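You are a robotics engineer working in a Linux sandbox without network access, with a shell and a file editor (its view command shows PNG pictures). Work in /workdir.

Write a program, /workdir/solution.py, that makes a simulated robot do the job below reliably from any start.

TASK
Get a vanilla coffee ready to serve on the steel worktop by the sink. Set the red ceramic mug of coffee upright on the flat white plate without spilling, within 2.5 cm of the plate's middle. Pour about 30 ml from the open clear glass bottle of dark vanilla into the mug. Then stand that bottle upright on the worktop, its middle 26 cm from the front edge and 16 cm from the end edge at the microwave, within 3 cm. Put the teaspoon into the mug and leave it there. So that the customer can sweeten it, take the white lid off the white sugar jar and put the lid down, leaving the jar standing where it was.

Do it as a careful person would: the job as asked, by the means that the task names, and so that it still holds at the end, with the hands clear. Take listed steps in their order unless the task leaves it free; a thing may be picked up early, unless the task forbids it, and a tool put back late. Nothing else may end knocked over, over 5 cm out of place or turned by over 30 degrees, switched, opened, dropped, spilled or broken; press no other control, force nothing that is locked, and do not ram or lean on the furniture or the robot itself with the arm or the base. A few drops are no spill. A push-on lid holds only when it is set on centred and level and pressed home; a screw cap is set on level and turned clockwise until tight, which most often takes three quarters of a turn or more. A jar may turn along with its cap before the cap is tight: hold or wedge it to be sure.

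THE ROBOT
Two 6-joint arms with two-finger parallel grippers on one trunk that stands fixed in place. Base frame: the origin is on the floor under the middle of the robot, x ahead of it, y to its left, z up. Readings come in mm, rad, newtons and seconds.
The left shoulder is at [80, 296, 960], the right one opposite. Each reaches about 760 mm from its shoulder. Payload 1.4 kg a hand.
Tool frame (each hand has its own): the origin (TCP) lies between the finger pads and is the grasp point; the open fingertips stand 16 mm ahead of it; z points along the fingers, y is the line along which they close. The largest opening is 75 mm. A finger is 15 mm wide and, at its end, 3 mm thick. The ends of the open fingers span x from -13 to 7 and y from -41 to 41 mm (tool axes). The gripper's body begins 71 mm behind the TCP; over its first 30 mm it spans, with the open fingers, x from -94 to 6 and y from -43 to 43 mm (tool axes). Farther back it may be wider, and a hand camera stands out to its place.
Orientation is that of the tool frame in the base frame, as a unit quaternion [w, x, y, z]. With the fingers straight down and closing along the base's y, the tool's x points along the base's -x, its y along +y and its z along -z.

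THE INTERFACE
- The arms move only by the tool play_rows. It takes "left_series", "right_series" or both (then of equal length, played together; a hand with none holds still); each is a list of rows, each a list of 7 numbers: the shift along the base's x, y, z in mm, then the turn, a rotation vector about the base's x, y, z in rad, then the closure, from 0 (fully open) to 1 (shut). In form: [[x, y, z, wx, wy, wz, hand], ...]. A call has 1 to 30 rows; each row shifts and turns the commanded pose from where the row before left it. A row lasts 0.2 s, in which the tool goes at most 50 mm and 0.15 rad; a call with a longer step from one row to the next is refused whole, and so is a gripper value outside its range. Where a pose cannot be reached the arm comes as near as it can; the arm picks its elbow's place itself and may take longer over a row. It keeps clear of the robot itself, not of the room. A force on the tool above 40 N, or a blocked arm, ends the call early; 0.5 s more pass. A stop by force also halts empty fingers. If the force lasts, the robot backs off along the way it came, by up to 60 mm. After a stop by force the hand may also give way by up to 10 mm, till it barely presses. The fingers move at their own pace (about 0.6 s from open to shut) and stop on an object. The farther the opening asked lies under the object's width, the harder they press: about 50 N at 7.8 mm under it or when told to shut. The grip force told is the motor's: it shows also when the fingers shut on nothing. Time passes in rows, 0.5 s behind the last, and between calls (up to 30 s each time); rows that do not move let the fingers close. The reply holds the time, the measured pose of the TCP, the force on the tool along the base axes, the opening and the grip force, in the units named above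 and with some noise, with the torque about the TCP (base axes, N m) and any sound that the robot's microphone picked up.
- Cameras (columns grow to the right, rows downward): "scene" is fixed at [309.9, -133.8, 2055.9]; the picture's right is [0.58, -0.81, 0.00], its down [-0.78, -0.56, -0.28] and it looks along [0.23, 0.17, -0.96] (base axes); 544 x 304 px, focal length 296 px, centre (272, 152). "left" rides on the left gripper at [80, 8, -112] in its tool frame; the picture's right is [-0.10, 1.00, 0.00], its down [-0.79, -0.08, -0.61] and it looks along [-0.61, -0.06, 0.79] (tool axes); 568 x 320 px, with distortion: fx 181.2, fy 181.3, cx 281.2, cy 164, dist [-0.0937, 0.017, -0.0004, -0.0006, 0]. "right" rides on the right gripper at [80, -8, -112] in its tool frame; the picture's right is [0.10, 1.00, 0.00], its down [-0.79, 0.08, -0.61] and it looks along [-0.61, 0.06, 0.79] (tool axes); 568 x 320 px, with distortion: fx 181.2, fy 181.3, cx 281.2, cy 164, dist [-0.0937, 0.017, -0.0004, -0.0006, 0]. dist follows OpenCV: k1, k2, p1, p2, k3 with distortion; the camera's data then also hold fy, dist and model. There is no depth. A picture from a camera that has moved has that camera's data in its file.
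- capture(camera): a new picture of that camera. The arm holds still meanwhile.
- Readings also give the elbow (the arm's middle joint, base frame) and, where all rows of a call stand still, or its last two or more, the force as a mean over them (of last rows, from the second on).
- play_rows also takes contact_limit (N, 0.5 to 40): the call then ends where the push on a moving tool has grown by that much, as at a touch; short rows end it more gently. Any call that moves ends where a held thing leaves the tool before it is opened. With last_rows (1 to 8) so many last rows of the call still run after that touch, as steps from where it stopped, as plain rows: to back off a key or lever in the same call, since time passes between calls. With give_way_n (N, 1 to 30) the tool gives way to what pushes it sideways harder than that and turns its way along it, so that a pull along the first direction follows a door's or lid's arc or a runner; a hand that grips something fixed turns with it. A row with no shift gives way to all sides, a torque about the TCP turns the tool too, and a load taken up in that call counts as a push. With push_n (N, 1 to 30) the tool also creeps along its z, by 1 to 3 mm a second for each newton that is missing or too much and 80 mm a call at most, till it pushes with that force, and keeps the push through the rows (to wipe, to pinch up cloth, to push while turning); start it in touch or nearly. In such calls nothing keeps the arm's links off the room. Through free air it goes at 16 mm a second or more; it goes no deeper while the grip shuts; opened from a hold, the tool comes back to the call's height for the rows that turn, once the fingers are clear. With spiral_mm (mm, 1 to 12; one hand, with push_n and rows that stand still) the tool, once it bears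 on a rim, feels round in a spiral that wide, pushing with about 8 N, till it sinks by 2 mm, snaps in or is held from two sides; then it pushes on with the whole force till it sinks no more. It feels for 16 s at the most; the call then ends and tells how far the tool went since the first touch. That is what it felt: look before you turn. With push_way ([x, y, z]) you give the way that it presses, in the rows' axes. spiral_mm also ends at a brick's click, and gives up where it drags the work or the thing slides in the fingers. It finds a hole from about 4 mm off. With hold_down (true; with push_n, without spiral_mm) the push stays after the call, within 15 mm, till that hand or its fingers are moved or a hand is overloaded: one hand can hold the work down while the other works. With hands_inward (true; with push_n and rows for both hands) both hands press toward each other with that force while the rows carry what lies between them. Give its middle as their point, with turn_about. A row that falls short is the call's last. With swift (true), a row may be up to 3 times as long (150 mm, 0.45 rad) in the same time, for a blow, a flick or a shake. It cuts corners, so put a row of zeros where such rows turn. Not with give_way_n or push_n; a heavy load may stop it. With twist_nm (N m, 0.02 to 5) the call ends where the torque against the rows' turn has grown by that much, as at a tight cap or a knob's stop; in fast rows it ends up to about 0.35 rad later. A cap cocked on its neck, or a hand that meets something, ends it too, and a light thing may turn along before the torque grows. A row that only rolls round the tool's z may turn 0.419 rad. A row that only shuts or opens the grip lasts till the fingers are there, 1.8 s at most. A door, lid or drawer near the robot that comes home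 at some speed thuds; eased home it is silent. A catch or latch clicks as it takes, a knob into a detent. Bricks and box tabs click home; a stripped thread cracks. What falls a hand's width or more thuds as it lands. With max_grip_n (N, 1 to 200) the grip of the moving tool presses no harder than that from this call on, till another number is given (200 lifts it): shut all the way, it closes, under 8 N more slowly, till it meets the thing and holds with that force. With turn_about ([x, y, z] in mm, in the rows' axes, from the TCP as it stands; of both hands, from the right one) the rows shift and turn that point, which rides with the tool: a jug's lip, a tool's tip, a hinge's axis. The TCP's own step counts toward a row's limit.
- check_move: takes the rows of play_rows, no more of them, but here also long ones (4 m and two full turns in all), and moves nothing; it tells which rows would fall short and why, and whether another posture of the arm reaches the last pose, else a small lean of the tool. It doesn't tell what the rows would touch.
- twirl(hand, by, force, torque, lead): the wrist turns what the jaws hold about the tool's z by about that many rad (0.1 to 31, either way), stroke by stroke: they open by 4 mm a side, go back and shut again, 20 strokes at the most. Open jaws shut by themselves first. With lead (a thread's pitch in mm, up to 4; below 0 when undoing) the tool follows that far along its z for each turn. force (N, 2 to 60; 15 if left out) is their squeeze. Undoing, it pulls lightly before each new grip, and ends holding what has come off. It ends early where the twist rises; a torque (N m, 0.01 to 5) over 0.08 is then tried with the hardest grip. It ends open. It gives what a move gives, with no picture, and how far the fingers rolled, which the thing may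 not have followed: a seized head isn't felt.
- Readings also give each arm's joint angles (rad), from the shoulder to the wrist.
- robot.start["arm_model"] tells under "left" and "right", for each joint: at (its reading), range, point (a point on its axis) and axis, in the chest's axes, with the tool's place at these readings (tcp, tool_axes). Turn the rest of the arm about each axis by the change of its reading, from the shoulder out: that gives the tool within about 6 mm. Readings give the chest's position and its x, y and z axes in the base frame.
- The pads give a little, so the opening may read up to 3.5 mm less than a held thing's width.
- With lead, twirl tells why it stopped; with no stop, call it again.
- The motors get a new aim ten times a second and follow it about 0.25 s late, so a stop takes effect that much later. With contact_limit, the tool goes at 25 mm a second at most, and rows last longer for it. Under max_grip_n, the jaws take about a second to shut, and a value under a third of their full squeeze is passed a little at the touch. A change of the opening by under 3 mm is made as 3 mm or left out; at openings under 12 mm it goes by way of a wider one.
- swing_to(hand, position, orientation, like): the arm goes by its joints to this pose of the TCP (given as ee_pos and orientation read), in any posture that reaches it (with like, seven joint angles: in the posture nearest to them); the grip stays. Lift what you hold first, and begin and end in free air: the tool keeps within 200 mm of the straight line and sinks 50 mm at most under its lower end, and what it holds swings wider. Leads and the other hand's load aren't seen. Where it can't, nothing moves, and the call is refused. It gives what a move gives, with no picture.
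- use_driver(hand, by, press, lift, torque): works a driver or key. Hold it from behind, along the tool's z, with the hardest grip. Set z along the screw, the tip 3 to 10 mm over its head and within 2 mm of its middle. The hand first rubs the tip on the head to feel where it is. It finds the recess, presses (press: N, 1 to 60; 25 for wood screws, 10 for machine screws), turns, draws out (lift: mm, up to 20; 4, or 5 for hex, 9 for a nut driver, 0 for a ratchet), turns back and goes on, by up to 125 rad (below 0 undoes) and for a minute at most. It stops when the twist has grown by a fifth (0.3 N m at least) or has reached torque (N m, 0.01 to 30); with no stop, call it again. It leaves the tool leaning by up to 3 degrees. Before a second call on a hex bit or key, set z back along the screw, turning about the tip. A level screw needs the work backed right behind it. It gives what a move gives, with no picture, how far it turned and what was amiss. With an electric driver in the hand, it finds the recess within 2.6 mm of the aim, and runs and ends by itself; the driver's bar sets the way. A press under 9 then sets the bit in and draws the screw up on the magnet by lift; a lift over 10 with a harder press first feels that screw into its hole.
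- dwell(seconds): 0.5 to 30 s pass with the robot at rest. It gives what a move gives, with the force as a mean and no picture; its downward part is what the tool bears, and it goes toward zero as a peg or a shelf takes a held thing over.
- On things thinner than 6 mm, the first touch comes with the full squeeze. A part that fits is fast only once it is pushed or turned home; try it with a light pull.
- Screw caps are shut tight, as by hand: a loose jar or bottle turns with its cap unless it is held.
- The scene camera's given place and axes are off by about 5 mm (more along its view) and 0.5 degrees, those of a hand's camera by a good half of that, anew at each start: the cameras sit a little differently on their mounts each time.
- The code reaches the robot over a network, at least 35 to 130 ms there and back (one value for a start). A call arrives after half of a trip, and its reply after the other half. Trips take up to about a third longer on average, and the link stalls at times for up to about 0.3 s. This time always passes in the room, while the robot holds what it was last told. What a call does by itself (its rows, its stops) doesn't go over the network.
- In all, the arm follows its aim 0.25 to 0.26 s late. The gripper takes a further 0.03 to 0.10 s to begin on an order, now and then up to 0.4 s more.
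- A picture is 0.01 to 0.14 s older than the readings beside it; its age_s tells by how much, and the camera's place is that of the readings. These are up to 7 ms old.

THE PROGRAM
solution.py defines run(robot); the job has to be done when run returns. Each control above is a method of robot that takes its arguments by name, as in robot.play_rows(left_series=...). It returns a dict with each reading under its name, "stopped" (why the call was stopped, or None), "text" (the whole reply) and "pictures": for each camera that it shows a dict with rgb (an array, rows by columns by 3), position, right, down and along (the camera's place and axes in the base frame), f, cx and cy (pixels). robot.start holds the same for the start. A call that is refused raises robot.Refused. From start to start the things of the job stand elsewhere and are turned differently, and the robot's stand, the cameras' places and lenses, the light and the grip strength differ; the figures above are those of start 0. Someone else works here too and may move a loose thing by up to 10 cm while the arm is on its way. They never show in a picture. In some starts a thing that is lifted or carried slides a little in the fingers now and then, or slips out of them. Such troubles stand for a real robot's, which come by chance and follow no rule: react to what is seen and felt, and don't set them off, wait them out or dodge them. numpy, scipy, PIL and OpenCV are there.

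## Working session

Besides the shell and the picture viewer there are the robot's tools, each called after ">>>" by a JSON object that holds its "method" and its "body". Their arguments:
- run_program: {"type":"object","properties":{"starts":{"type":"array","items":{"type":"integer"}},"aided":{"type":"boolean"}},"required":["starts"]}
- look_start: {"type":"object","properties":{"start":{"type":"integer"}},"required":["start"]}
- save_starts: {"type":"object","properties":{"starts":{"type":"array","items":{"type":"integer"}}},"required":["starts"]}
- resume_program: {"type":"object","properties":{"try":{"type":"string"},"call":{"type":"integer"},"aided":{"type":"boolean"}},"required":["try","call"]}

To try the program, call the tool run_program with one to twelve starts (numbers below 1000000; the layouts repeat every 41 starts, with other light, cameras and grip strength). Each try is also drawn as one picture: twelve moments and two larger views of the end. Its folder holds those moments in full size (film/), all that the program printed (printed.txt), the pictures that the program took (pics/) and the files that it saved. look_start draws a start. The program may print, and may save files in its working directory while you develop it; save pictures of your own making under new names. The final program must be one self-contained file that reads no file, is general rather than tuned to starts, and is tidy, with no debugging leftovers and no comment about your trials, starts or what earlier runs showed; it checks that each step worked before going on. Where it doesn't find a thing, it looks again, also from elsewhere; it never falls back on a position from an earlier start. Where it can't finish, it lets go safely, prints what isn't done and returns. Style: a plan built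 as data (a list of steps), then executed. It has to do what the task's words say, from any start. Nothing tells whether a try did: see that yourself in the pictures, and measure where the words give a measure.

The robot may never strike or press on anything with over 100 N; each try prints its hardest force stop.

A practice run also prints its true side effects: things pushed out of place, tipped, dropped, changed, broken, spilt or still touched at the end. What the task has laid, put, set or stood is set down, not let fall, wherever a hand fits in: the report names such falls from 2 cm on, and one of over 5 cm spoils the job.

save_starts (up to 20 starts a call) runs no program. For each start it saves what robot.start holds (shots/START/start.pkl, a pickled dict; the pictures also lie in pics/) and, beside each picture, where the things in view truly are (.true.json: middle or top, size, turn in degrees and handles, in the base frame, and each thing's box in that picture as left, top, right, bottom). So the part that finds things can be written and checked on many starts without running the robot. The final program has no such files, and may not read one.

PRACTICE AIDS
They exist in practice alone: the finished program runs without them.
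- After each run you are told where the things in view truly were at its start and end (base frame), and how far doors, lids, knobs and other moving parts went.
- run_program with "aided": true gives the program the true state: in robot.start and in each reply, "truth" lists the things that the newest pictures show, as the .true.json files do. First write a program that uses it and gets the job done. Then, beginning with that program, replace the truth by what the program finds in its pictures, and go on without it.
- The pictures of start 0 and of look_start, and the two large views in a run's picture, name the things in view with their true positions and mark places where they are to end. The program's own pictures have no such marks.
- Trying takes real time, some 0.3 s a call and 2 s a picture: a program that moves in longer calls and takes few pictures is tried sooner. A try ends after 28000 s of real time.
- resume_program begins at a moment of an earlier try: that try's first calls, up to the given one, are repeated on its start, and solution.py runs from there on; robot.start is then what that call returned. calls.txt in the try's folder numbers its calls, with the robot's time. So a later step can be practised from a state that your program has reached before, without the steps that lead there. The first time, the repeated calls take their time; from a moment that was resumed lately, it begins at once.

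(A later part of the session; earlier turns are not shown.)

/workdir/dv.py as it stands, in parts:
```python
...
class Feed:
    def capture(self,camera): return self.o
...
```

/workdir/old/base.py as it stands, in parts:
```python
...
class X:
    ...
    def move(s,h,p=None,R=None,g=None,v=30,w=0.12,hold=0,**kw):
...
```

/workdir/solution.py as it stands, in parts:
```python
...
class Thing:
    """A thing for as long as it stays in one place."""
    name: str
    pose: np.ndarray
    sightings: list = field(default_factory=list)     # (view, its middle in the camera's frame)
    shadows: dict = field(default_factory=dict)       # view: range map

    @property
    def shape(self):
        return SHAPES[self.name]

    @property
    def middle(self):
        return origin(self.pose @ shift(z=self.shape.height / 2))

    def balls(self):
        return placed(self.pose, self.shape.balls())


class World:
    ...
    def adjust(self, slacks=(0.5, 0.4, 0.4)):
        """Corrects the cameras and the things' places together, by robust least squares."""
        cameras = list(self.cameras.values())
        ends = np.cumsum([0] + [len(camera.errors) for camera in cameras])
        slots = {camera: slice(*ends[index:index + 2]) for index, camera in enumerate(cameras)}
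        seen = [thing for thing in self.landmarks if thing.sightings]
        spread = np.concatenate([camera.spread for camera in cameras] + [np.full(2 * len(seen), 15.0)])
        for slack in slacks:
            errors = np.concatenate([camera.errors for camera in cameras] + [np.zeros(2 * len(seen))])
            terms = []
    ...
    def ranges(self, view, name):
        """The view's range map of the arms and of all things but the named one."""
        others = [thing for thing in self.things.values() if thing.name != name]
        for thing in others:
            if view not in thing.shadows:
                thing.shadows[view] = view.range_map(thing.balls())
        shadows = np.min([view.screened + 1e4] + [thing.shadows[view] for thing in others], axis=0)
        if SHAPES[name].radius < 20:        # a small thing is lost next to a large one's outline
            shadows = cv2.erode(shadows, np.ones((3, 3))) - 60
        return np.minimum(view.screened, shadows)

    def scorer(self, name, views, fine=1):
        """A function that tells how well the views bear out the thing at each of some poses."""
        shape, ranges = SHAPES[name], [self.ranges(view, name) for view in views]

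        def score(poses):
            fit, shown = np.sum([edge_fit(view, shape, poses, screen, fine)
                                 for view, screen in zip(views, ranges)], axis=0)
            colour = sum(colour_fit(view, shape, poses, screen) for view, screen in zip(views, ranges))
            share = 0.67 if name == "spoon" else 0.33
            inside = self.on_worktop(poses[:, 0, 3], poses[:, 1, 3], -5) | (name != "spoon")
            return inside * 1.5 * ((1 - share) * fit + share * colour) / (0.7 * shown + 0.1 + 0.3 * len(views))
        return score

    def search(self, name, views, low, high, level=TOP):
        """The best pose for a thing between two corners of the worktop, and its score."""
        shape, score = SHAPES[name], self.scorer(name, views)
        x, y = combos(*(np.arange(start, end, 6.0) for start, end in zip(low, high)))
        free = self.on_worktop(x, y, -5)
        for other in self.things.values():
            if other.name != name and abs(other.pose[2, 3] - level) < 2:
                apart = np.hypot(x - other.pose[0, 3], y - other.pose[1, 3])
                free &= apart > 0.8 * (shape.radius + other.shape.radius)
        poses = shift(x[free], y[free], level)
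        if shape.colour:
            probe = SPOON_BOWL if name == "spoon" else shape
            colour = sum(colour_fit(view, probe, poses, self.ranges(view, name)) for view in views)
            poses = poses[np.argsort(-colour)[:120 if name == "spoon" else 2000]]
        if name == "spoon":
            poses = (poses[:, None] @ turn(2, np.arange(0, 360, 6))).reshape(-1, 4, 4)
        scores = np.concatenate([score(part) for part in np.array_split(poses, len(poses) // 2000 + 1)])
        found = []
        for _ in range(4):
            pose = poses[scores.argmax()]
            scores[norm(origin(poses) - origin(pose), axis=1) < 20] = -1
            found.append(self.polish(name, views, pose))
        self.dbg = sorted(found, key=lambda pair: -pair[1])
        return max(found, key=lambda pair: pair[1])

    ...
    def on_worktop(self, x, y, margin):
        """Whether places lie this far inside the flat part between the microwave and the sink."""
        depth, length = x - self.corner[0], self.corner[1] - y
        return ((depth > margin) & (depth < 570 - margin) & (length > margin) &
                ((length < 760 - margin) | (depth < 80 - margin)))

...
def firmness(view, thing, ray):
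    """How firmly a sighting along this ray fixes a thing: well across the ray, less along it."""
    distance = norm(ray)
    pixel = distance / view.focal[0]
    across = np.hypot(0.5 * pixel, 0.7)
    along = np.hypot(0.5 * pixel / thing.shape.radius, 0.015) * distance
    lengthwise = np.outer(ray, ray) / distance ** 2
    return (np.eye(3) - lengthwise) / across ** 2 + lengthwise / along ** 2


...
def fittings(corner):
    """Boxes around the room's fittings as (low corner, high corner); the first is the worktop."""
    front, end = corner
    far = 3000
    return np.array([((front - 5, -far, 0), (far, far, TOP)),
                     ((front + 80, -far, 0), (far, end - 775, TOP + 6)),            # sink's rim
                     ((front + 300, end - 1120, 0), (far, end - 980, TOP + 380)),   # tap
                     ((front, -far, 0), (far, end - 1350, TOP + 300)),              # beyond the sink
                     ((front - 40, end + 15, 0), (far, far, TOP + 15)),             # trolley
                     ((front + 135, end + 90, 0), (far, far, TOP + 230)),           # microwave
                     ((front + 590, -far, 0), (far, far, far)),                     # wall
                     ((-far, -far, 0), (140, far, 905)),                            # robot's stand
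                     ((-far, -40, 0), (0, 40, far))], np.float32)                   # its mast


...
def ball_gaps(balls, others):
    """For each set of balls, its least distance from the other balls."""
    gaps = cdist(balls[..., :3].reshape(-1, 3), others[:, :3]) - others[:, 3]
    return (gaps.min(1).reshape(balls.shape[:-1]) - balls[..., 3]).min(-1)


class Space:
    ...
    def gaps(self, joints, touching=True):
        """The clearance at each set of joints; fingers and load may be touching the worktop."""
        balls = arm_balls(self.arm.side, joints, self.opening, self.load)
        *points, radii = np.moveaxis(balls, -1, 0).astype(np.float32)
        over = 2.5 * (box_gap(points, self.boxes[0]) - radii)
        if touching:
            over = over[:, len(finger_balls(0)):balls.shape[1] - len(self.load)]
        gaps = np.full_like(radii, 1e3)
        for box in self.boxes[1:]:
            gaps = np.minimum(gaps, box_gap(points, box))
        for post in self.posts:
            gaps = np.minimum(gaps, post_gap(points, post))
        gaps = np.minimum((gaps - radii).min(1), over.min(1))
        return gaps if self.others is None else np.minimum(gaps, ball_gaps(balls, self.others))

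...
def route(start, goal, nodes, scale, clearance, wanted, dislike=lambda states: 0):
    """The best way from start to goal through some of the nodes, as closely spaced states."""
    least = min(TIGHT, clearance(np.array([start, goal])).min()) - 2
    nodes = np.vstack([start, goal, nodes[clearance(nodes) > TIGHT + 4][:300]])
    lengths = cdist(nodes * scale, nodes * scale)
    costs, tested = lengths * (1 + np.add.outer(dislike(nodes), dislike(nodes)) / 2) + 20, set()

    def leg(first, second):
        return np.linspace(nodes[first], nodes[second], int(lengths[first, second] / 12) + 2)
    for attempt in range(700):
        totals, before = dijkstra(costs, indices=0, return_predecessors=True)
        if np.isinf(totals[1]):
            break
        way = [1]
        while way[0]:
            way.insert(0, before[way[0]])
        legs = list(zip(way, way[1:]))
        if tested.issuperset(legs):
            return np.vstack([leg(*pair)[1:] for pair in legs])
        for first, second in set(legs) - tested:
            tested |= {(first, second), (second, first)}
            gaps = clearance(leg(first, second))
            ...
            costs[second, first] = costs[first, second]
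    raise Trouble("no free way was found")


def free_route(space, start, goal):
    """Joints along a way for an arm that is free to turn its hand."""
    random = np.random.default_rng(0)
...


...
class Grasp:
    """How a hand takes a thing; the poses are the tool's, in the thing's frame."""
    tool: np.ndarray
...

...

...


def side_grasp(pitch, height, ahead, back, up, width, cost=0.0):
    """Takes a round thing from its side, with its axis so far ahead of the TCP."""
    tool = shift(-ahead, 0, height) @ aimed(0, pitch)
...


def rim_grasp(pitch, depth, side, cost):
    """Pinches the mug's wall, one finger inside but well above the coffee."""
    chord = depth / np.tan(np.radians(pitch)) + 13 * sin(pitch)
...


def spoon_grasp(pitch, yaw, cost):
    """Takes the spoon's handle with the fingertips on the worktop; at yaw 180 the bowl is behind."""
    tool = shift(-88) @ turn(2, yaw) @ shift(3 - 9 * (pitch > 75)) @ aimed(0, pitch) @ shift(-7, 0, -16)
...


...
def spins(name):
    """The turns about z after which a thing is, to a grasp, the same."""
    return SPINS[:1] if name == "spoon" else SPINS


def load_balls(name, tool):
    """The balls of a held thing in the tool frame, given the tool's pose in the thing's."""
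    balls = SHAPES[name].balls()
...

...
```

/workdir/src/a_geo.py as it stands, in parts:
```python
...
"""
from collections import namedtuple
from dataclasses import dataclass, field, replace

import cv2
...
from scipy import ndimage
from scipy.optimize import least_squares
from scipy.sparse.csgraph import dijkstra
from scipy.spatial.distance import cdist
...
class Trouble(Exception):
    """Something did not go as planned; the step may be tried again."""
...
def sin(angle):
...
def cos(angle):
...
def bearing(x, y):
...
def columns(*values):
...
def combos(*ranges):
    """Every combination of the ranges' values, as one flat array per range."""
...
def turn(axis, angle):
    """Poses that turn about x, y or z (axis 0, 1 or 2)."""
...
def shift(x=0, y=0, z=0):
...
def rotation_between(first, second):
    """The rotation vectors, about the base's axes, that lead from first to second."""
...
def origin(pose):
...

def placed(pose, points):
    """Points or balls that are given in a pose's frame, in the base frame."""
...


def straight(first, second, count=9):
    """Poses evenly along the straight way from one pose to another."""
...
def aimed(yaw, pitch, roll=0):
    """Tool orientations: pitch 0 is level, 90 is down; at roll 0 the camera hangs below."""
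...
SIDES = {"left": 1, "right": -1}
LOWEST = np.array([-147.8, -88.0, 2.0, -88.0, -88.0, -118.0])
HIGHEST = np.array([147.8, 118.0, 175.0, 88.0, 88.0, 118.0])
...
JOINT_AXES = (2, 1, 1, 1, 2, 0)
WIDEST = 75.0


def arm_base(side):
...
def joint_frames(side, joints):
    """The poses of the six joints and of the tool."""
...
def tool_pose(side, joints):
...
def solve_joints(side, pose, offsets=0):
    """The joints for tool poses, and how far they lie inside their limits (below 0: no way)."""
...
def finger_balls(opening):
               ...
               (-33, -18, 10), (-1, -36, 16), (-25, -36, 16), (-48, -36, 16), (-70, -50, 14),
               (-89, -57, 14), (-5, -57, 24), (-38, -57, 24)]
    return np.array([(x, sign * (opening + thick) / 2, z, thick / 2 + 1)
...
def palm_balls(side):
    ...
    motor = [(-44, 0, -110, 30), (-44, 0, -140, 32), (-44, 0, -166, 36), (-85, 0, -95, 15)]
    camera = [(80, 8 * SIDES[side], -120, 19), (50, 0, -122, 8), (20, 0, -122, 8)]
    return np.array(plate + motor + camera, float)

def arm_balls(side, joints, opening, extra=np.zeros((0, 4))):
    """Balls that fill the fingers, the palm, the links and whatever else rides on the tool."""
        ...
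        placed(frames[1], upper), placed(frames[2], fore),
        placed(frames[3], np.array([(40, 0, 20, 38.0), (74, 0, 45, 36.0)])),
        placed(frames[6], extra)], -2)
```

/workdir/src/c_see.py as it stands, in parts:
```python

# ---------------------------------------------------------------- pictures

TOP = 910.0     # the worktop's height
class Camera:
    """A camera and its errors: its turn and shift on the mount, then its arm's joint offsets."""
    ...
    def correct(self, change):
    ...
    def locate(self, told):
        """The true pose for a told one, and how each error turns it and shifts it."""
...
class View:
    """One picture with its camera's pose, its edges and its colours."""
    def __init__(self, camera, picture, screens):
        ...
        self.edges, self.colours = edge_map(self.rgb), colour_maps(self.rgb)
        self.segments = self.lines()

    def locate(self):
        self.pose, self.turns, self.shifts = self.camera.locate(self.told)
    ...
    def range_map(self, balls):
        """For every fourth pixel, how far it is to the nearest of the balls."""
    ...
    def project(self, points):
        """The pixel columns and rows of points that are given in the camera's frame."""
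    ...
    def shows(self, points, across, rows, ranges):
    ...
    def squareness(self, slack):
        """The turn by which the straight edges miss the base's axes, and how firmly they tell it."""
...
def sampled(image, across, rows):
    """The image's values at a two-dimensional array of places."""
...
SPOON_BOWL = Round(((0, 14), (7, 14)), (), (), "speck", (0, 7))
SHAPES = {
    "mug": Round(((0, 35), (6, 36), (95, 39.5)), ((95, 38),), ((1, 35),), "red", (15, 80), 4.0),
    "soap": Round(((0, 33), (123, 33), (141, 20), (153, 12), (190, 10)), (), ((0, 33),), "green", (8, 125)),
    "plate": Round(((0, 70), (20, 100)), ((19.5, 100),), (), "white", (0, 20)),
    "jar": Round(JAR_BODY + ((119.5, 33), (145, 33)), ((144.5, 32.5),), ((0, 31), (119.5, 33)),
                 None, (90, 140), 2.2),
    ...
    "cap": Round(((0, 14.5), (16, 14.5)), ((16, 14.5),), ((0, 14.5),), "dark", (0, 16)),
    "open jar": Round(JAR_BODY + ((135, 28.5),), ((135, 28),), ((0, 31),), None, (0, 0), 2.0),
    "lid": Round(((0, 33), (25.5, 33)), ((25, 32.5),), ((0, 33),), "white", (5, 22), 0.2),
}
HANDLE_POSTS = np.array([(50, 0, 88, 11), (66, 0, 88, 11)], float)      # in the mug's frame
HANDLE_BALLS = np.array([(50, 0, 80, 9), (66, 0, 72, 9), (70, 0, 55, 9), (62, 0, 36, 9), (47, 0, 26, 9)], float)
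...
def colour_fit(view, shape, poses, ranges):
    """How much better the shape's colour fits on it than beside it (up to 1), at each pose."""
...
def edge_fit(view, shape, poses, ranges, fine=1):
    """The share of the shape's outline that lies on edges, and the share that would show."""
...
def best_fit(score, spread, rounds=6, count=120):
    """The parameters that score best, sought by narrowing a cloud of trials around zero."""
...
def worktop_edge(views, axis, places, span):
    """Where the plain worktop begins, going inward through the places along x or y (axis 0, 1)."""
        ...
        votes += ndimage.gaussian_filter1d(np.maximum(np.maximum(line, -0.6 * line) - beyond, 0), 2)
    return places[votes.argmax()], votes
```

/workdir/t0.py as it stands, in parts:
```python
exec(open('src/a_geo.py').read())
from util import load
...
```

View /workdir/v/a.png

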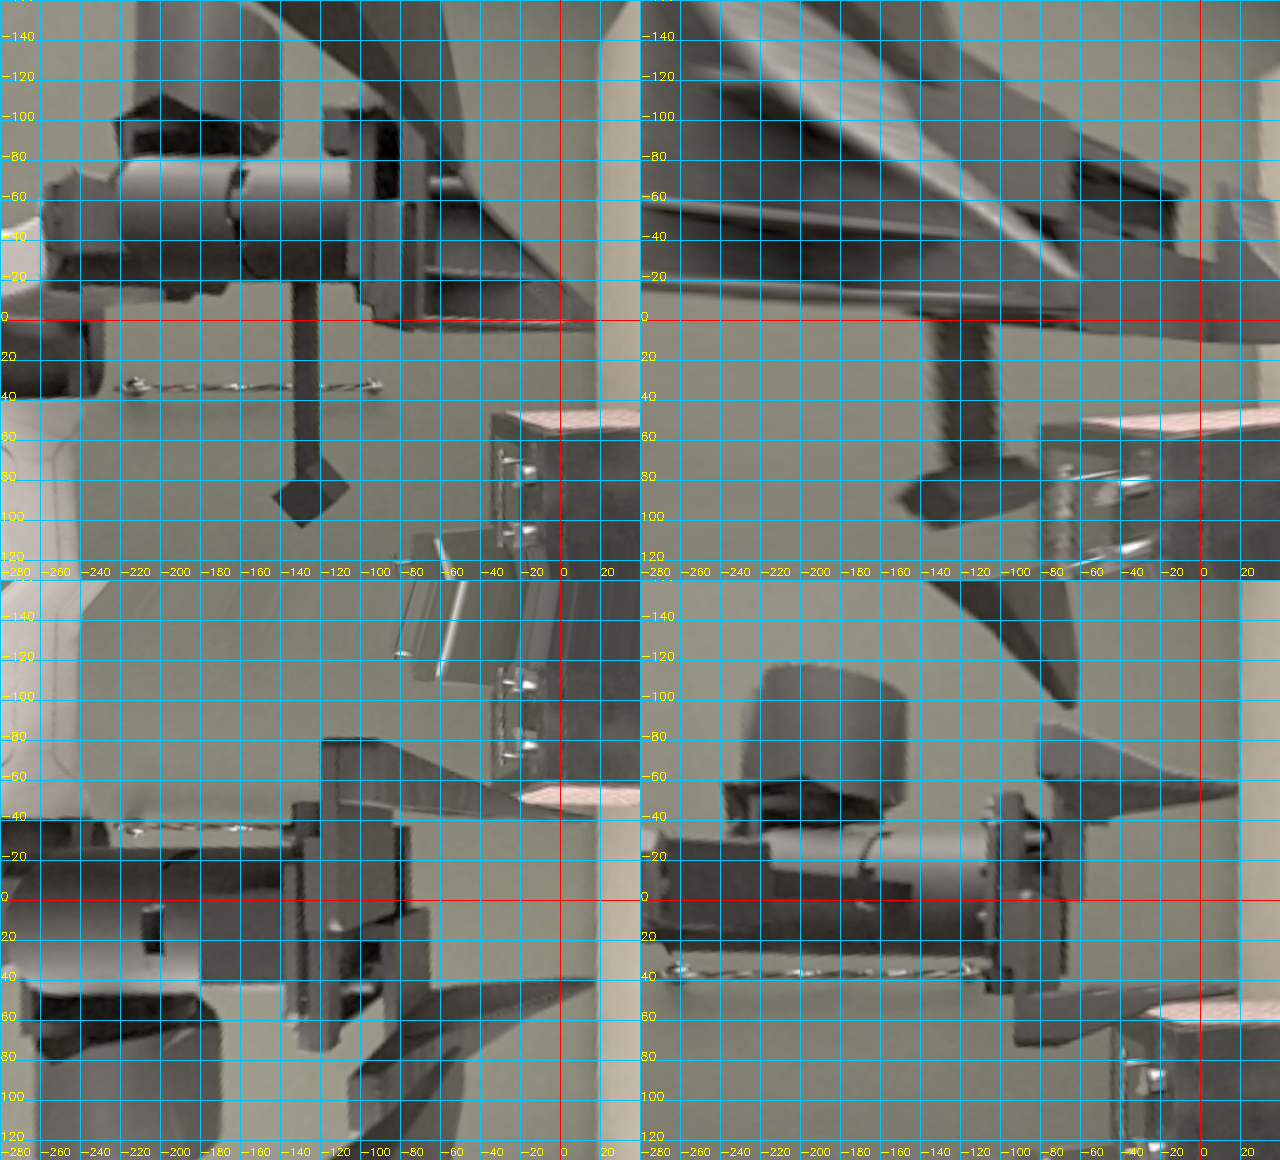

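```bash
cd /workdir; python - <<'E'
import re
p='src/a_geo.py';s=open(p).read()
s=s.replace("""(-89, -57, 14), (-5, -57, 24), (-38, -57, 24)]""","""(-89, -57, 14), (-5, -57, 24), (-38, -57, 24), (-10, -82, 30), (-48, -82, 30)]""")
s=s.replace("""camera = [(80, 8 * SIDES[side], -120, 19), (50, 0, -122, 8), (20, 0, -122, 8)]""","""camera = [(86, 8 * SIDES[side], -124, 19), (50, 0, -126, 8), (20, 0, -126, 8)]""")
s=s.replace("""np.array([(40, 0, 20, 38.0), (74, 0, 45, 36.0)])""","""np.array([(30, 0, 10, 38.0), (70, 0, 45, 38.0), (70, 0, 85, 40.0)])""")
s=s.replace("def arm_balls(side, joints, opening, extra=np.zeros((0, 4))):","def arm_balls(side, joints, opening, extra=NO_BALLS):")
s=s.replace("WIDEST = 75.0\n","WIDEST = 75.0\nNO_BALLS = np.zeros((0, 4))\n")
s=s.replace("from collections import namedtuple\nfrom dataclasses import dataclass, field, replace\n","from collections import Counter, namedtuple\nfrom dataclasses import dataclass, replace\nfrom functools import partial\nfrom itertools import product\n")
s=s.replace("from scipy.optimize import least_squares\n","")
s=s.replace('''def placed(pose, points):''','''def apart(first, second):
    """The level distance between poses."""
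    return norm((origin(first) - origin(second))[..., :2], axis=-1)


def heading(tool):
    """Which way a hand with level jaws faces."""
    return bearing(tool[..., 1, 1], -tool[..., 0, 1])


def placed(pose, points):''')
open(p,'w').write(s)
p='src/c_see.py';s=open(p).read()
s=s.replace("return places[votes.argmax()], votes","return places[votes.argmax()]")
s=s.replace("        self.segments = self.lines()\n","        self.segments = self.lines()\n        self.shadows = {}       # thing: its range map\n")
s=s.replace('''HANDLE_POSTS =''','''MUG_RIM, MUG_FLOOR, PLATE_FLOOR, LID_SEAT = 95.0, 7.0, 9.0, 119.5      # heights
HANDLE_POSTS =''')
s+='''

def mug_bore(depth):
    """The mug's inner radius at a depth under its rim."""
    return 35.7 - 0.035 * depth


def coffee_depth(view, mug):
    """How far under the rim the dark coffee meets the mug's pale far wall."""
    eye = origin(inv(mug) @ view.pose)
    depth, angle = np.meshgrid(np.arange(15, 70, 0.2), bearing(*-eye[:2]) + np.linspace(-35, 35, 29))
    wall = columns(mug_bore(depth) * cos(angle), mug_bore(depth) * sin(angle), MUG_RIM - depth)
    at_rim = wall + (eye - wall) * (depth / (eye[2] - wall[..., 2]))[..., None]
    shown = norm(at_rim[..., :2], axis=-1) < mug_bore(0) - 2
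    light = np.sqrt(sampled(view.rgb, *view.project(placed(inv(view.pose) @ mug, wall))).mean(2))
    fall = np.median(-ndimage.gaussian_filter1d(light, 6, axis=1, order=1) * shown, axis=0)
    fall = ndimage.gaussian_filter1d(fall, 3)
    if fall.max() < 0.02:
        raise Trouble("the coffee's level does not show")
    return depth[0, fall.argmax()]
'''
open(p,'w').write(s)
E
cat > src/b_arm.py <<'E'


# ---------------------------------------------------------------- moving an arm

STIFFNESS = np.radians([80, 80, 80, 10, 10, 10]) * 1000    # N mm per degree at each joint
STRIDE, SWEEP = 42.0, 7.0                                  # the longest shift and turn of a row


class Arm:
    """One arm. Its joints are soft and read a little wrong; its moves allow for both."""

    def __init__(self, robot, side, readings):
        self.robot, self.side, self.readings = robot, side, readings
        self.offsets = np.zeros(6)      # true joints minus read joints
        self.trim = np.zeros(6)         # by how much the joints trail their command
        self.aim = self.read            # the joints last commanded
        self.target = self.read         # the true joints last wanted
        self.gap = self.opening         # the opening last commanded
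        self.grasp = None               # set for as long as the fingers are around a thing
        self.held = None                # that thing's name, once they are shut on it
        self.pull = 0.0                 # the upward force on it, in N
        self.mount = inv(self.pose) @ camera_pose(readings["pictures"][side])

    @property
    def read(self):
        angles, sign = np.degrees(self.readings[self.side + "_joint angles"]), SIDES[self.side]
        return np.array([-sign * angles[0], angles[1], angles[3], angles[4],
                         sign * (angles[5] - 90), -sign * angles[6]])

    @property
    def opening(self):
        return self.readings[self.side + "_opening"]

    @property
    def joints(self):
        return self.read + self.offsets

    @property
    def pose(self):
        return tool_pose(self.side, self.joints)

    @property
    def held_pose(self):
        return self.pose @ inv(self.grasp.tool)

    @property
    def load(self):
        return load_balls(self.held, self.grasp.tool) if self.held else NO_BALLS

    def balls(self):
        return arm_balls(self.side, self.joints, self.opening, self.load)

    def play(self, aims):
        """Plays one row to each of the joint aims."""
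        poses = tool_pose(self.side, np.vstack([self.aim, aims]))
        rows = np.column_stack([np.diff(origin(poses), axis=0),
                                np.radians(rotation_between(poses[:-1], poses[1:])),
                                np.full(len(aims), np.clip(1 - self.gap / WIDEST, 0, 1))])
        reply = self.robot.play_rows(**{self.side + "_series": rows.tolist()})
        self.readings.update(reply)
        self.aim = aims[-1]
        if reply["stopped"]:
            self.aim = self.read
            raise Trouble(f"the {self.side} arm was stopped: {reply['stopped']}")

    def glide(self, aims, pace):
        """Moves smoothly through joint aims."""
        corners = np.vstack([self.aim, aims])
        fine = resampled(corners, np.arange(len(corners)), np.arange(0, len(aims) + 0.01, 0.1))
        poses = tool_pose(self.side, fine)
        effort = np.max([norm(np.diff(origin(poses), axis=0), axis=1) / STRIDE,
                         norm(rotation_between(poses[:-1], poses[1:]), axis=1) / SWEEP,
                         np.abs(np.diff(fine, axis=0)).max(1) / (1.5 * SWEEP)], axis=0)
        clock = np.append(0, np.cumsum(effort + 1e-6)) / pace
        calls = int(np.ceil(clock[-1] / 26))
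        span = clock[-1] / calls
        rows = np.arange(np.ceil(span) + 2)
        ticks = np.cumsum(np.minimum(np.minimum(rows + 1, rows[::-1] + 1), 3))
        for call in range(calls):
            self.play(resampled(fine, clock, span * (call + ticks / ticks[-1])))

    def give(self, joints):
        """By how much the joints have to be overdriven for each newton of pull."""
        if not self.held:
            return 0
        *frames, tool = joint_frames(self.side, joints)
        middle = origin(tool @ inv(self.grasp.tool) @ shift(z=SHAPES[self.held].height / 2))
        return columns(*(np.cross(frame[..., :3, axis], middle - origin(frame))[..., 2]
                         for frame, axis in zip(frames, JOINT_AXES))) / STIFFNESS

    def follow(self, joints, pace=1.0):
        """Moves through true joints."""
        joints = np.atleast_2d(joints)
        self.target = joints[-1]
        aims = joints - self.offsets + self.trim + self.pull * self.give(joints)
        self.glide(np.clip(aims, LOWEST, HIGHEST), pace)

    def slide(self, poses, pace):
        """Moves through tool poses, or as near to them as the arm gets."""
        joints, room = solve_joints(self.side, poses, self.offsets)
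        if room.min() < -12:
            raise Trouble(f"the {self.side} arm cannot reach")
        self.follow(joints, pace)

    def shift_to(self, pose, pace=0.4):
        self.slide(straight(tool_pose(self.side, self.target), pose, 6)[1:], pace)

    def settle(self, within=2.0):
        """Makes up for what the joints still trail; the hand must be free to move."""
        for _ in range(3):
            wanted = tool_pose(self.side, self.target)
            miss = norm(origin(wanted) - origin(self.pose))
            if miss < within and norm(rotation_between(wanted, self.pose)) < within:
                return
            if miss > 35:
                raise Trouble(f"the {self.side} hand is held back")
            self.trim = self.trim + self.target - self.joints
            self.follow(self.target, 0.5)

    def bear(self, pull):
        """Changes the pull on the held thing without moving it."""
        self.pull = pull
        self.follow(self.target, 0.3)

    def relax(self):
        """Stops pressing on whatever the hand touches."""
        self.pull, self.target = 0.0, self.joints
        self.glide([self.read], 0.4)

    def grip(self, gap):
        self.gap = gap
        self.play(np.array([self.aim] * 2))


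def resampled(values, clock, times):
    return np.column_stack([np.interp(times, clock, column) for column in values.T])


def camera_pose(picture):
    pose = shift(*picture["position"])
    left, _, right = np.linalg.svd(columns(picture["right"], picture["down"], picture["along"]))
    pose[:3, :3] = left @ right
    return pose
E
cat > src/d_world.py <<'E'


# ---------------------------------------------------------------- what stands where

# The things in the order in which they are sought, with the least score that counts as seen.
LEAST = {"plate": 0.4, "mug": 0.35, "soap": 0.22, "jar": 0.22, "open jar": 0.2, "bowl": 0.22,
         "bottle": 0.17, "lid": 0.25, "spoon": 0.45, "cap": 0.25}
LANDMARKS = ("plate", "mug", "soap", "jar", "bottle")


@dataclass(eq=False)
class Thing:
    """A thing for as long as it stays in one place."""
    name: str
    pose: np.ndarray
    seen: bool = False      # whether pictures bear this place out

    @property
    def shape(self):
        return SHAPES[self.name]

    @property
    def middle(self):
        return origin(self.pose @ shift(z=self.shape.height / 2))

    @property
    def upright(self):
        return self.pose[2, 2] > 0.9

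    def balls(self):
        return placed(self.pose, self.shape.balls())


class World:
    """Keeps the cameras' errors and the things' places in agreement with the pictures."""

    def __init__(self, robot, arms):
        self.robot, self.arms = robot, arms
        self.cameras = {name: Camera(name, arms.get(name)) for name in ("scene", *arms)}
        self.views = []         # the latest pictures
        self.things = {}        # by name; what a hand holds is not among them
        self.corner = None      # where the worktop's front edge meets its end edge

    def take(self, camera):
        picture = self.robot.capture(camera=camera)["pictures"][camera]
        return View(self.cameras[camera], picture, np.vstack([arm.balls() for arm in self.arms.values()]))

    def put(self, name, pose, seen=False):
        self.things[name] = Thing(name, pose, seen)

    def other(self, arm):
        return next(other for other in self.arms.values() if other is not arm)

    def on_worktop(self, x, y, margin):
        """Whether places lie this far inside the flat part between the microwave and the sink."""
        depth, length = x - self.corner[0], self.corner[1] - y
        return ((depth > margin) & (depth < 570 - margin) & (length > margin) &
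                ((length < 760 - margin) | (depth < 80 - margin)))

    def find_corner(self):
        front = worktop_edge(self.views, 0, np.arange(200, 700, 2.0), (-400, 200))
        end = worktop_edge(self.views, 1, np.arange(820, 0, -2.0), (front + 10, front + 400))
        self.corner = np.array([front, end])

    def find_all(self, names):
        """Seeks the things all over the worktop, and corrects the cameras by what they show."""
        before, sightings = self.things, []
        self.things = {name: thing for name, thing in before.items() if name not in names}
        self.adjust([], (4, 3, 2, 1.5, 1, 0.7, 0.5, 0.4))
        self.find_corner()
        for name in (name for name in LEAST if name in names):
            pose, score = self.search(name, self.corner + (0, -850), self.corner + (610, 0))
            if name in before and name != "spoon":
                pose[:3, :3] = before[name].pose[:3, :3]
            self.put(name, pose, score > LEAST[name])
            thing = self.things[name]
            if thing.seen and name in LANDMARKS:
                steps = [(view, self.sight(thing, view)) for view in self.views]
                sightings += [(thing, view, placed(inv(view.pose), thing.middle[None] + step)[0])
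                              for view, step in steps if step is not None]
                self.adjust(sightings, (0.5, 0.4, 0.4))
        self.find_corner()
        self.find_handle()

    def adjust(self, sightings, slacks):
        """Corrects the cameras and the things' places together, by robust least squares."""
        cameras = list(self.cameras.values())
        ends = np.cumsum([0] + [len(camera.errors) for camera in cameras])
        slots = {camera: slice(*ends[index:index + 2]) for index, camera in enumerate(cameras)}
        things = list(dict.fromkeys(thing for thing, _, _ in sightings))
        spread = np.concatenate([camera.spread for camera in cameras] + [np.full(2 * len(things), 15.0)])
        for slack in slacks:
            errors = np.concatenate([camera.errors for camera in cameras] + [np.zeros(2 * len(things))])
            terms = []
            for view in self.views:
                slope = np.zeros((3, len(spread)))
                slope[:, slots[view.camera]] = view.turns
                terms.append((slope, *view.squareness(slack)))
            for thing, view, sighting in sightings:
                ray = view.pose[:3, :3] @ sighting
                slope = np.zeros((3, len(spread)))
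                slope[:, slots[view.camera]] = view.shifts + np.radians(np.cross(view.turns.T, ray).T)
                slope[:2, ends[-1] + 2 * things.index(thing):][:, :2] = -np.eye(2)
                miss, firm = origin(view.pose) + ray - thing.middle, firmness(view, thing, ray)
                terms.append((slope, miss, firm / (1 + miss @ firm @ miss / 9)))
            change = -np.linalg.solve(
                np.diag(spread ** -2) + sum(slope.T @ firm @ slope for slope, _, firm in terms),
                errors / spread ** 2 + sum(slope.T @ firm @ miss for slope, miss, firm in terms))
            for camera in cameras:
                camera.correct(change[slots[camera]])
            for thing, step in zip(things, change[ends[-1]:].reshape(-1, 2)):
                thing.pose = shift(*step) @ thing.pose
            for view in self.views:
                view.locate()

    def ranges(self, view, name):
        """The view's range map of the arms and of all things but the named one."""
        others = [thing for thing in self.things.values() if thing.name != name]
        for thing in others:
            if thing not in view.shadows:
                view.shadows[thing] = view.range_map(thing.balls())
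        shadows = np.min([view.screened + 1e4] + [view.shadows[thing] for thing in others], axis=0)
        if SHAPES[name].radius < 20:        # a small thing is lost next to a large one's outline
            shadows = cv2.erode(shadows, np.ones((3, 3))) - 60
        return np.minimum(view.screened, shadows)

    def shown(self, thing, view):
        """The share of the thing that the view would show."""
        return edge_fit(view, thing.shape, thing.pose[None], self.ranges(view, thing.name))[1][0]

    def scorer(self, name, views, fine=1):
        """A function that tells how well the views bear out the thing at each of some poses."""
        shape, ranges = SHAPES[name], [self.ranges(view, name) for view in views]

        def score(poses):
            fit, shown = np.sum([edge_fit(view, shape, poses, screen, fine)
                                 for view, screen in zip(views, ranges)], axis=0)
            colour = sum(colour_fit(view, shape, poses, screen) for view, screen in zip(views, ranges))
            share = 0.67 if name == "spoon" else 0.33
            inside = self.on_worktop(poses[:, 0, 3], poses[:, 1, 3], -5) | (name != "spoon")
            return inside * 1.5 * ((1 - share) * fit + share * colour) / (0.7 * shown + 0.1 + 0.3 * len(views))
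        return score

    def search(self, name, low, high):
        """The best pose for a thing between two corners of the worktop, and its score."""
        shape, score = SHAPES[name], self.scorer(name, self.views)
        x, y = combos(*(np.arange(start, end, 6.0) for start, end in zip(low, high)))
        poses, free = shift(x, y, TOP), self.on_worktop(x, y, -5)
        for other in self.things.values():
            distance = apart(poses, other.pose)
            if (name, other.name) == ("mug", "plate"):
                poses[distance < 80, 2, 3] += PLATE_FLOOR
            elif other.name not in (name, "spoon") and other.pose[2, 3] < TOP + 2:
                free &= distance > 0.8 * (shape.radius + other.shape.radius)
        poses = poses[free]
        if shape.colour:
            probe = SPOON_BOWL if name == "spoon" else shape
            colour = sum(colour_fit(view, probe, poses, self.ranges(view, name)) for view in self.views)
            poses = poses[np.argsort(-colour)[:120 if name == "spoon" else 2000]]
        if name == "spoon":
            poses = (poses[:, None] @ turn(2, np.arange(0, 360, 6))).reshape(-1, 4, 4)
        scores = np.concatenate([score(part) for part in np.array_split(poses, len(poses) // 2000 + 1)])
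        found = []
        for _ in range(4):
            pose = poses[scores.argmax()]
            scores[apart(poses, pose) < 20] = -1
            found.append(self.polish(name, self.views, pose))
        return max(found, key=lambda pair: pair[1])

    def polish(self, name, views, pose):
        """The best pose close to the given one, and its score."""
        score = self.scorer(name, views, 2)

        def moved(trials):
            return shift(*trials.T[:2]) @ pose @ turn(2, trials.T[2] * (name == "spoon"))
        pose = moved(best_fit(lambda trials: score(moved(trials)), [4] * 3, 4, 64))
        return pose, score(pose[None])[0]

    def sight(self, thing, view, spread=5.0):
        """The step from the thing's place to where this one view puts it; None if it does not show."""
        ranges, shape = self.ranges(view, thing.name), thing.shape

        def score(steps):
            poses = shift(*steps.T) @ thing.pose
            fit, shown = edge_fit(view, shape, poses, ranges, 2)
            return (fit / np.maximum(shown, 0.6) + 0.3 * colour_fit(view, shape, poses, ranges)
                    - 0.004 * ((steps / spread) ** 2).sum(1))
        if self.shown(thing, view) < 0.55:
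            return None
        step = best_fit(score, [spread] * 3)
        return step if score(step[None])[0] > 0.3 else None

    def close_up(self, thing, view):
        """The thing's pose as the hand with this camera will meet it; None if it does not show."""
        step = self.sight(thing, view)
        if step is None:
            return None
        firm = firmness(view, thing, thing.middle - origin(view.pose))
        return shift(*np.linalg.solve(firm + np.eye(3) / 9, firm @ step)) @ thing.pose

    def find_handle(self):
        """Turns the mug to where red stands out from its body."""
        mug, angles = self.things["mug"], np.arange(0, 360, 5)
        votes = 0.1 * cos(angles)
        for view in self.views:
            points = placed(inv(view.pose) @ mug.pose @ turn(2, angles), HANDLE_BALLS[:, :3])
            pixels = view.project(points)
            red = sampled(view.colours["red"], *pixels) * view.shows(points, *pixels, view.screened)
            votes += (red - np.maximum(np.roll(red, 5, 0), np.roll(red, -5, 0))).mean(1).clip(0)
        mug.pose = mug.pose @ turn(2, angles[votes.argmax()])

    def recheck(self, thing):
        """Follows a thing by the latest pictures; tells whether it is no longer where it was."""
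        name, place = thing.name, origin(thing.pose)[:2]
        views = [view for view in self.views if self.shown(thing, view) > 0.5]
        if not views:
            return False
        pose, score = self.polish(name, views, thing.pose)
        if score < 1.5 * LEAST[name]:
            elsewhere, better = self.search(name, place - 125, place + 125)
            if better > max(1.3 * score, LEAST[name]):
                pose, score = elsewhere, better
                if name != "spoon":
                    pose[:3, :3] = thing.pose[:3, :3]
        was_seen, thing.seen = thing.seen, score > LEAST[name]
        if thing.seen and apart(pose, thing.pose) > (8 if was_seen else 0):
            self.put(name, pose, True)
        return thing.seen and apart(pose, thing.pose) > 8

    def look(self):
        """Looks with all cameras; tells whether anything was moved."""
        self.views = [self.take(camera) for camera in self.cameras]
        moved = [self.recheck(thing) for thing in list(self.things.values()) if thing.upright]
        if "mug" in self.things:
            self.find_handle()
        return any(moved)

    def glance(self, name, camera):
        """Like look, but one camera's picture will do if it plainly shows the thing in its place."""
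        thing, view = self.things[name], self.take(camera)
        if self.shown(thing, view) > 0.5:
            pose, score = self.polish(name, [view], thing.pose)
            if score > 1.5 * LEAST[name] and apart(pose, thing.pose) < 8:
                self.views = [view]
                return False
        return self.look()

    def latest(self, camera):
        return next(view for view in self.views if view.camera.name == camera)


def firmness(view, thing, ray):
    """How firmly a sighting along this ray fixes a thing: well across the ray, less along it."""
    distance = norm(ray)
    pixel = distance / view.focal[0]
    across = np.hypot(0.5 * pixel, 0.7)
    along = np.hypot(0.5 * pixel / thing.shape.radius, 0.015) * distance
    lengthwise = np.outer(ray, ray) / distance ** 2
    return (np.eye(3) - lengthwise) / across ** 2 + lengthwise / along ** 2
E
cat > src/e_plan.py <<'E'


# ---------------------------------------------------------------- keeping clear

COMFORT, TIGHT = 25.0, 6.0      # clearance that is ample, and the least that is accepted
NO_WAY = -1000.0                # the merit of what cannot be done


def fittings(corner):
    """Boxes around the room's fittings as (low corner, high corner); the first is the worktop."""
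    front, end = corner
    far = 3000
    return np.array([((front - 5, -far, 0), (far, far, TOP)),
                     ((front + 80, -far, 0), (far, end - 775, TOP + 6)),            # sink's rim
                     ((front + 300, end - 1120, 0), (far, end - 980, TOP + 380)),   # tap
                     ((front, -far, 0), (far, end - 1350, TOP + 300)),              # beyond the sink
                     ((front - 40, end + 15, 0), (far, far, TOP + 15)),             # trolley
                     ((front + 135, end + 90, 0), (far, far, TOP + 230)),           # microwave
                     ((front + 590, -far, 0), (far, far, far)),                     # wall
                     ((-far, -far, 0), (140, far, 905)),                            # robot's stand
                     ((-far, -40, 0), (0, 40, far))], np.float32)                   # its mast


def box_gap(points, box):
    outside = [np.maximum(low - values, values - high) for values, low, high in zip(points, *box)]
    return np.sqrt(sum(np.maximum(gap, 0) ** 2 for gap in outside)) + np.minimum(np.max(outside, 0), 0)


def post_gap(points, post):
    x, y, top, radius = post
    beside, above = np.sqrt((points[0] - x) ** 2 + (points[1] - y) ** 2) - radius, points[2] - top
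    return np.where((beside > 0) & (above > 0), np.sqrt(beside ** 2 + above ** 2), np.maximum(beside, above))


def ball_gaps(balls, others):
    """For each set of balls, its least distance from the other balls."""
    gaps = cdist(balls[..., :3].reshape(-1, 3), others[:, :3]) - others[:, 3]
    return (gaps.min(1).reshape(balls.shape[:-1]) - balls[..., 3]).min(-1)


def sight_gaps(eyes, targets, balls):
    """For each eye, by how much the balls miss its lines of sight to the targets."""
    lines = targets - eyes[:, None]
    lengths = norm(lines, axis=-1, keepdims=True)
    toward = balls[..., :3] - eyes[:, None]
    along = (lines / lengths) @ toward.swapaxes(-1, -2)
    nearest = np.clip(along, 0, lengths)
    squares = (toward ** 2).sum(-1)[:, None] - 2 * nearest * along + nearest ** 2
    return (np.sqrt(np.maximum(squares, 0)) - balls[..., None, :, 3]).min((1, 2))


def posts_of(world, skip):
    """Upright cylinders around all things but the named one."""
    posts = [placed(thing.pose, thing.shape.posts()) for thing in world.things.values() if thing.name != skip]
    if "mug" in world.things:
        posts.append(placed(world.things["mug"].pose, HANDLE_POSTS))
    return np.vstack(posts).astype(np.float32)


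class Space:
    """The room that one arm has with this opening and load; the thing named by skip does not count."""

    def __init__(self, world, arm, opening, load=NO_BALLS, skip=None):
        self.arm, self.opening, self.load = arm, opening, load
        self.boxes, self.posts = fittings(world.corner), posts_of(world, skip)
        self.others = world.other(arm).balls()

    def gaps(self, joints, touching=True):
        """The clearance at each set of joints; fingers and load may be touching the worktop."""
        balls = arm_balls(self.arm.side, joints, self.opening, self.load)
        *points, radii = np.moveaxis(balls, -1, 0).astype(np.float32)
        over = 2 * (box_gap(points, self.boxes[0]) - radii)
        if touching:
            over = over[:, len(finger_balls(0)):balls.shape[1] - len(self.load)]
        gaps = np.full_like(radii, 1e3)
        for box in self.boxes[1:]:
            gaps = np.minimum(gaps, box_gap(points, box))
        for post in self.posts:
            gaps = np.minimum(gaps, post_gap(points, post))
        return np.min([(gaps - radii).min(1), over.min(1), ball_gaps(balls, self.others)], axis=0)

    def comfort(self, poses):
        """For tool poses, the lesser of clearance and room in the joints."""
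        joints, room = solve_joints(self.arm.side, poses, self.arm.offsets)
        comfort = np.where(room > 0.3, np.minimum(TIGHT + 2 * room, COMFORT), NO_WAY)
        within = np.flatnonzero(comfort > 0)
        for start in range(0, len(within), 400):
            part = within[start:start + 400]
            comfort[part] = np.minimum(comfort[part], self.gaps(joints[part]))
        return comfort

    def merit(self, ways):
        """How good each row of tool poses is: its least comfort, less a toll for a bent wrist."""
        joints, room = solve_joints(self.arm.side, ways, self.arm.offsets)
        comfort = np.where((room > 0.3).all(-1), COMFORT, NO_WAY)
        for index in range(ways.shape[-3]):
            alive = comfort >= TIGHT
            comfort[alive] = np.minimum(comfort[alive], self.comfort(ways[alive][:, index]))
        toll = np.abs(joints[..., 4:]).mean(-2) @ (0.04, 0.01)
        return np.where(comfort >= TIGHT, comfort - toll, NO_WAY)


def route(start, goal, nodes, scale, clearance, wanted, dislike):
    """The best way from start to goal through some of the nodes, as closely spaced states."""
    least = np.clip(clearance(np.array([start, goal])).min(), -20, TIGHT) - 2
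    nodes = np.vstack([start, goal, nodes[clearance(nodes) > TIGHT + 4][:300]])
    lengths = cdist(nodes * scale, nodes * scale)
    costs, tested = lengths * (1 + np.add.outer(dislike(nodes), dislike(nodes)) / 2) + 20, set()

    def leg(first, second):
        return np.linspace(nodes[first], nodes[second], int(lengths[first, second] / 12) + 3)
    for attempt in range(700):
        totals, before = dijkstra(costs, indices=0, return_predecessors=True)
        if np.isinf(totals[1]):
            break
        way = [1]
        while way[0]:
            way.insert(0, before[way[0]])
        legs = list(zip(way, way[1:]))
        if tested.issuperset(legs):
            return np.vstack([leg(*pair)[1:] for pair in legs])
        for first, second in set(legs) - tested:
            tested |= {(first, second), (second, first)}
            gaps = clearance(leg(first, second)[1:-1])
            toll = 1 + (12 if attempt < 150 else 0) * np.mean(np.maximum(1 - gaps / wanted, 0) ** 2)
            costs[first, second] *= toll if gaps.min() > least else np.inf
            costs[second, first] = costs[first, second]
    raise Trouble("no free way was found")


def scattered(start, goal, spread, count):
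    """Random states around the way from start to goal."""
    random = np.random.default_rng(0)
    return (start + np.clip(random.uniform(-0.3, 1.3, (count, 1)), 0, 1) * (goal - start)
            + random.normal(size=(count, len(spread))) * spread * random.uniform(0.1, 1.3, (count, 1)))


def free_route(space, goal):
    """Joints along a way for an arm that is free to turn its hand."""
    arm = space.arm
    nodes = np.clip(scattered(arm.joints, goal, (15, 22, 22, 25, 20, 20), 900),
                    LOWEST + arm.offsets + (2, 2, 20, 2, 2, 2), HIGHEST + arm.offsets - (2, 2, 15, 2, 2, 2))
    return route(arm.joints, goal, nodes, np.array([8, 7, 7, 4, 3, 2]),
                 partial(space.gaps, touching=False), 50, lambda joints: np.zeros(len(joints)))


def level_route(space, goal):
    """Tool poses along a low way on which the held thing stays upright, to a pose of that thing."""
    arm = space.arm
    grasp = turn(2, -heading(arm.grasp.tool)) @ arm.grasp.tool
    start = tool_pose(arm.side, arm.target) @ inv(arm.grasp.tool)
    first, last = (np.append(origin(pose), heading(pose @ arm.grasp.tool)) for pose in (start, goal))

    def tools(states):
        return shift(*states.T[:3]) @ turn(2, states.T[3]) @ grasp
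    floor = min(first[2], last[2])
    nodes = scattered(first, last, (110, 110, 70, 25), 1500)
    nodes[:, 2] = np.maximum(nodes[:, 2], floor)
    return tools(route(first, last, nodes, np.array([1, 1, 1, 2]),
                       lambda states: space.comfort(tools(states)), 22,
                       lambda states: (states[:, 2] - floor) / 50))


# ---------------------------------------------------------------- ways to hold the things

@dataclass(frozen=True, eq=False)
class Grasp:
    """How a hand takes a thing; the poses are the tool's, in the thing's frame."""
    tool: np.ndarray
    standoff: np.ndarray    # where the last look is taken and the straight approach begins
    lifted: np.ndarray      # where the thing is lifted to, and lowered from
    opening: float
    width: tuple            # the least and the most that the shut fingers may read
    cost: float

    def moved(self, pose):
        return replace(self, tool=pose @ self.tool, standoff=pose @ self.standoff, lifted=pose @ self.lifted)

    def way(self):
        return np.concatenate([straight(self.tool, self.standoff, 4), [self.lifted]])


def side_grasp(pitch, height, ahead, back, up, width, cost, draw=0):
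    """Takes a round thing from its side, with its axis so far ahead of the TCP."""
    tool = shift(-ahead, 0, height) @ aimed(0, pitch)
    return Grasp(tool, shift(-back, 0, up) @ tool, shift(-draw, 0, 22) @ tool, WIDEST, width, cost)


def rim_grasp(pitch, depth, side, cost):
    """Pinches the mug's wall, one finger inside but well above the coffee."""
    chord = depth / np.tan(np.radians(pitch)) + 13 * sin(pitch)
    width = 39 - np.sqrt(35.5 ** 2 - chord ** 2 / 4)
    corner = shift(chord / 2 - 13 * sin(pitch), side * (39 - width / 2), MUG_RIM - depth)
    tool = corner @ aimed(0, pitch) @ shift(-7, 0, -16)
    return Grasp(tool, shift(-45, 0, 55) @ tool, shift(z=28) @ tool, width + 22, (1.5, width + 8), cost)


def spoon_grasp(pitch, yaw, cost):
    """Takes the spoon's handle with the fingertips on the worktop; at yaw 180 the bowl is behind."""
    tool = shift(-85) @ turn(2, yaw) @ shift(3 - 9 * (pitch > 75)) @ aimed(0, pitch) @ shift(-7, 0, -16)
    return Grasp(tool, shift(z=45) @ tool @ shift(z=-15), shift(z=28) @ tool, 30, (1.5, 15), cost)


HOLDING = side_grasp(24, 50, 9, 62, 12, (55, 67), 0)
GRASPS = {
    "mug": [rim_grasp(pitch, depth, side, cost) for side in (-1, 1)
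            for pitch, depth, cost in ((50, 24, 0), (65, 24, 1), (35, 22, 2), (25, 19, 7))],
    "bottle": [side_grasp(pitch, height, 0, back, up, (42, 54), cost + (up > 50))
               for pitch, height, cost in ((22, 66, 0), (27, 62, 1), (17, 76, 2))
               for back, up in ((65, 12), (35, 105))] +
              [side_grasp(pitch, height, ahead, 55, 5, (34, 54), 4 + ahead / 3, draw=15)
               for pitch, height in ((11, 89), (5, 103), (1, 112)) for ahead in (0, 9, 17, 23)],
    "spoon": [spoon_grasp(pitch, yaw, cost) for yaw in (180, 0)
              for pitch, cost in ((90, 0), (80, 0), (70, 1), (55, 2), (42, 4))],
    "jar": [HOLDING],
    "open jar": [HOLDING],
    "lid": [side_grasp(pitch, 19, 5, 62, 25, (58, 70), cost) for pitch, cost in ((50, 0), (42, 1), (60, 1))],
}
SPINS = turn(2, np.arange(0, 360, 7.5))


def spins(name):
    """The turns about z after which a thing is, to a grasp, the same."""
    return SPINS[:1] if name == "spoon" else SPINS


def load_balls(name, tool):
    """The balls of a held thing in the tool frame, given the tool's pose in the thing's."""
    balls = SHAPES[name].balls()
    return placed(inv(tool), np.vstack([balls, HANDLE_BALLS]) if name == "mug" else balls)


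# ---------------------------------------------------------------- choosing how to do it

Choice = namedtuple("Choice", "merit arm grasp")
TILTS = np.array([0, 30, 55, 75, 90, 108])      # of the bottle, from upright to emptied
RIM_CLEARANCE = 112                             # the spoon's rise from the mug's floor to over its rim


def blend(first, second):
    """The merit of doing two things: mostly that of the worse one."""
    return 0.85 * np.minimum(first, second) + 0.15 * np.maximum(first, second)


def possible(merit):
    return merit > NO_WAY / 10


def reach(world, name, poses, arm, grasp):
    """How well a hand can take or leave a thing, at each of its poses and with each spin."""
    ways = poses[..., None, None, :, :] @ spins(name)[:, None] @ grasp.way()
    return Space(world, arm, grasp.opening, skip=name).merit(ways)


def choose(world, name, use):
    """The best hand and grasp to take a thing; use tells their merit for what is to follow."""
    best = Choice(NO_WAY, None, None)
    for arm, grasp in product(world.arms.values(), GRASPS[name]):
        merits = reach(world, name, world.things[name].pose, arm, grasp)
        if possible(merits.max()):
            merits = blend(merits, use(arm, grasp)) - grasp.cost
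            if merits.max() > best.merit:
                best = Choice(merits.max(), arm, grasp.moved(spins(name)[merits.argmax()]))
    return best


def free_spots(world, name, pose, count):
    """Poses on the worktop, the nearest first, where the thing would stand well clear of all else."""
    x, y = combos(world.corner[0] + np.arange(0, 500, 28), world.corner[1] - np.arange(0, 800, 28))
    turns = turn(2, np.arange(0, 360, 30) if name == "spoon" else [bearing(*pose[:2, 0])])
    spots = (shift(x, y, TOP)[:, None] @ turns).reshape(-1, 4, 4)
    own = placed(spots, SHAPES[name].posts())
    others = posts_of(world, name)
    room = 45 if name == "mug" else 28
    gaps = ball_gaps(own * (1, 1, 0, 1), others * (1, 1, 0, 1))
    spots = spots[(gaps > room) & world.on_worktop(own[..., 0], own[..., 1], own[..., 3] + 22).all(1)]
    return spots[np.argsort(apart(spots, pose), kind="stable")[:count * len(turns)]]


def relay_spot(world, name, use):
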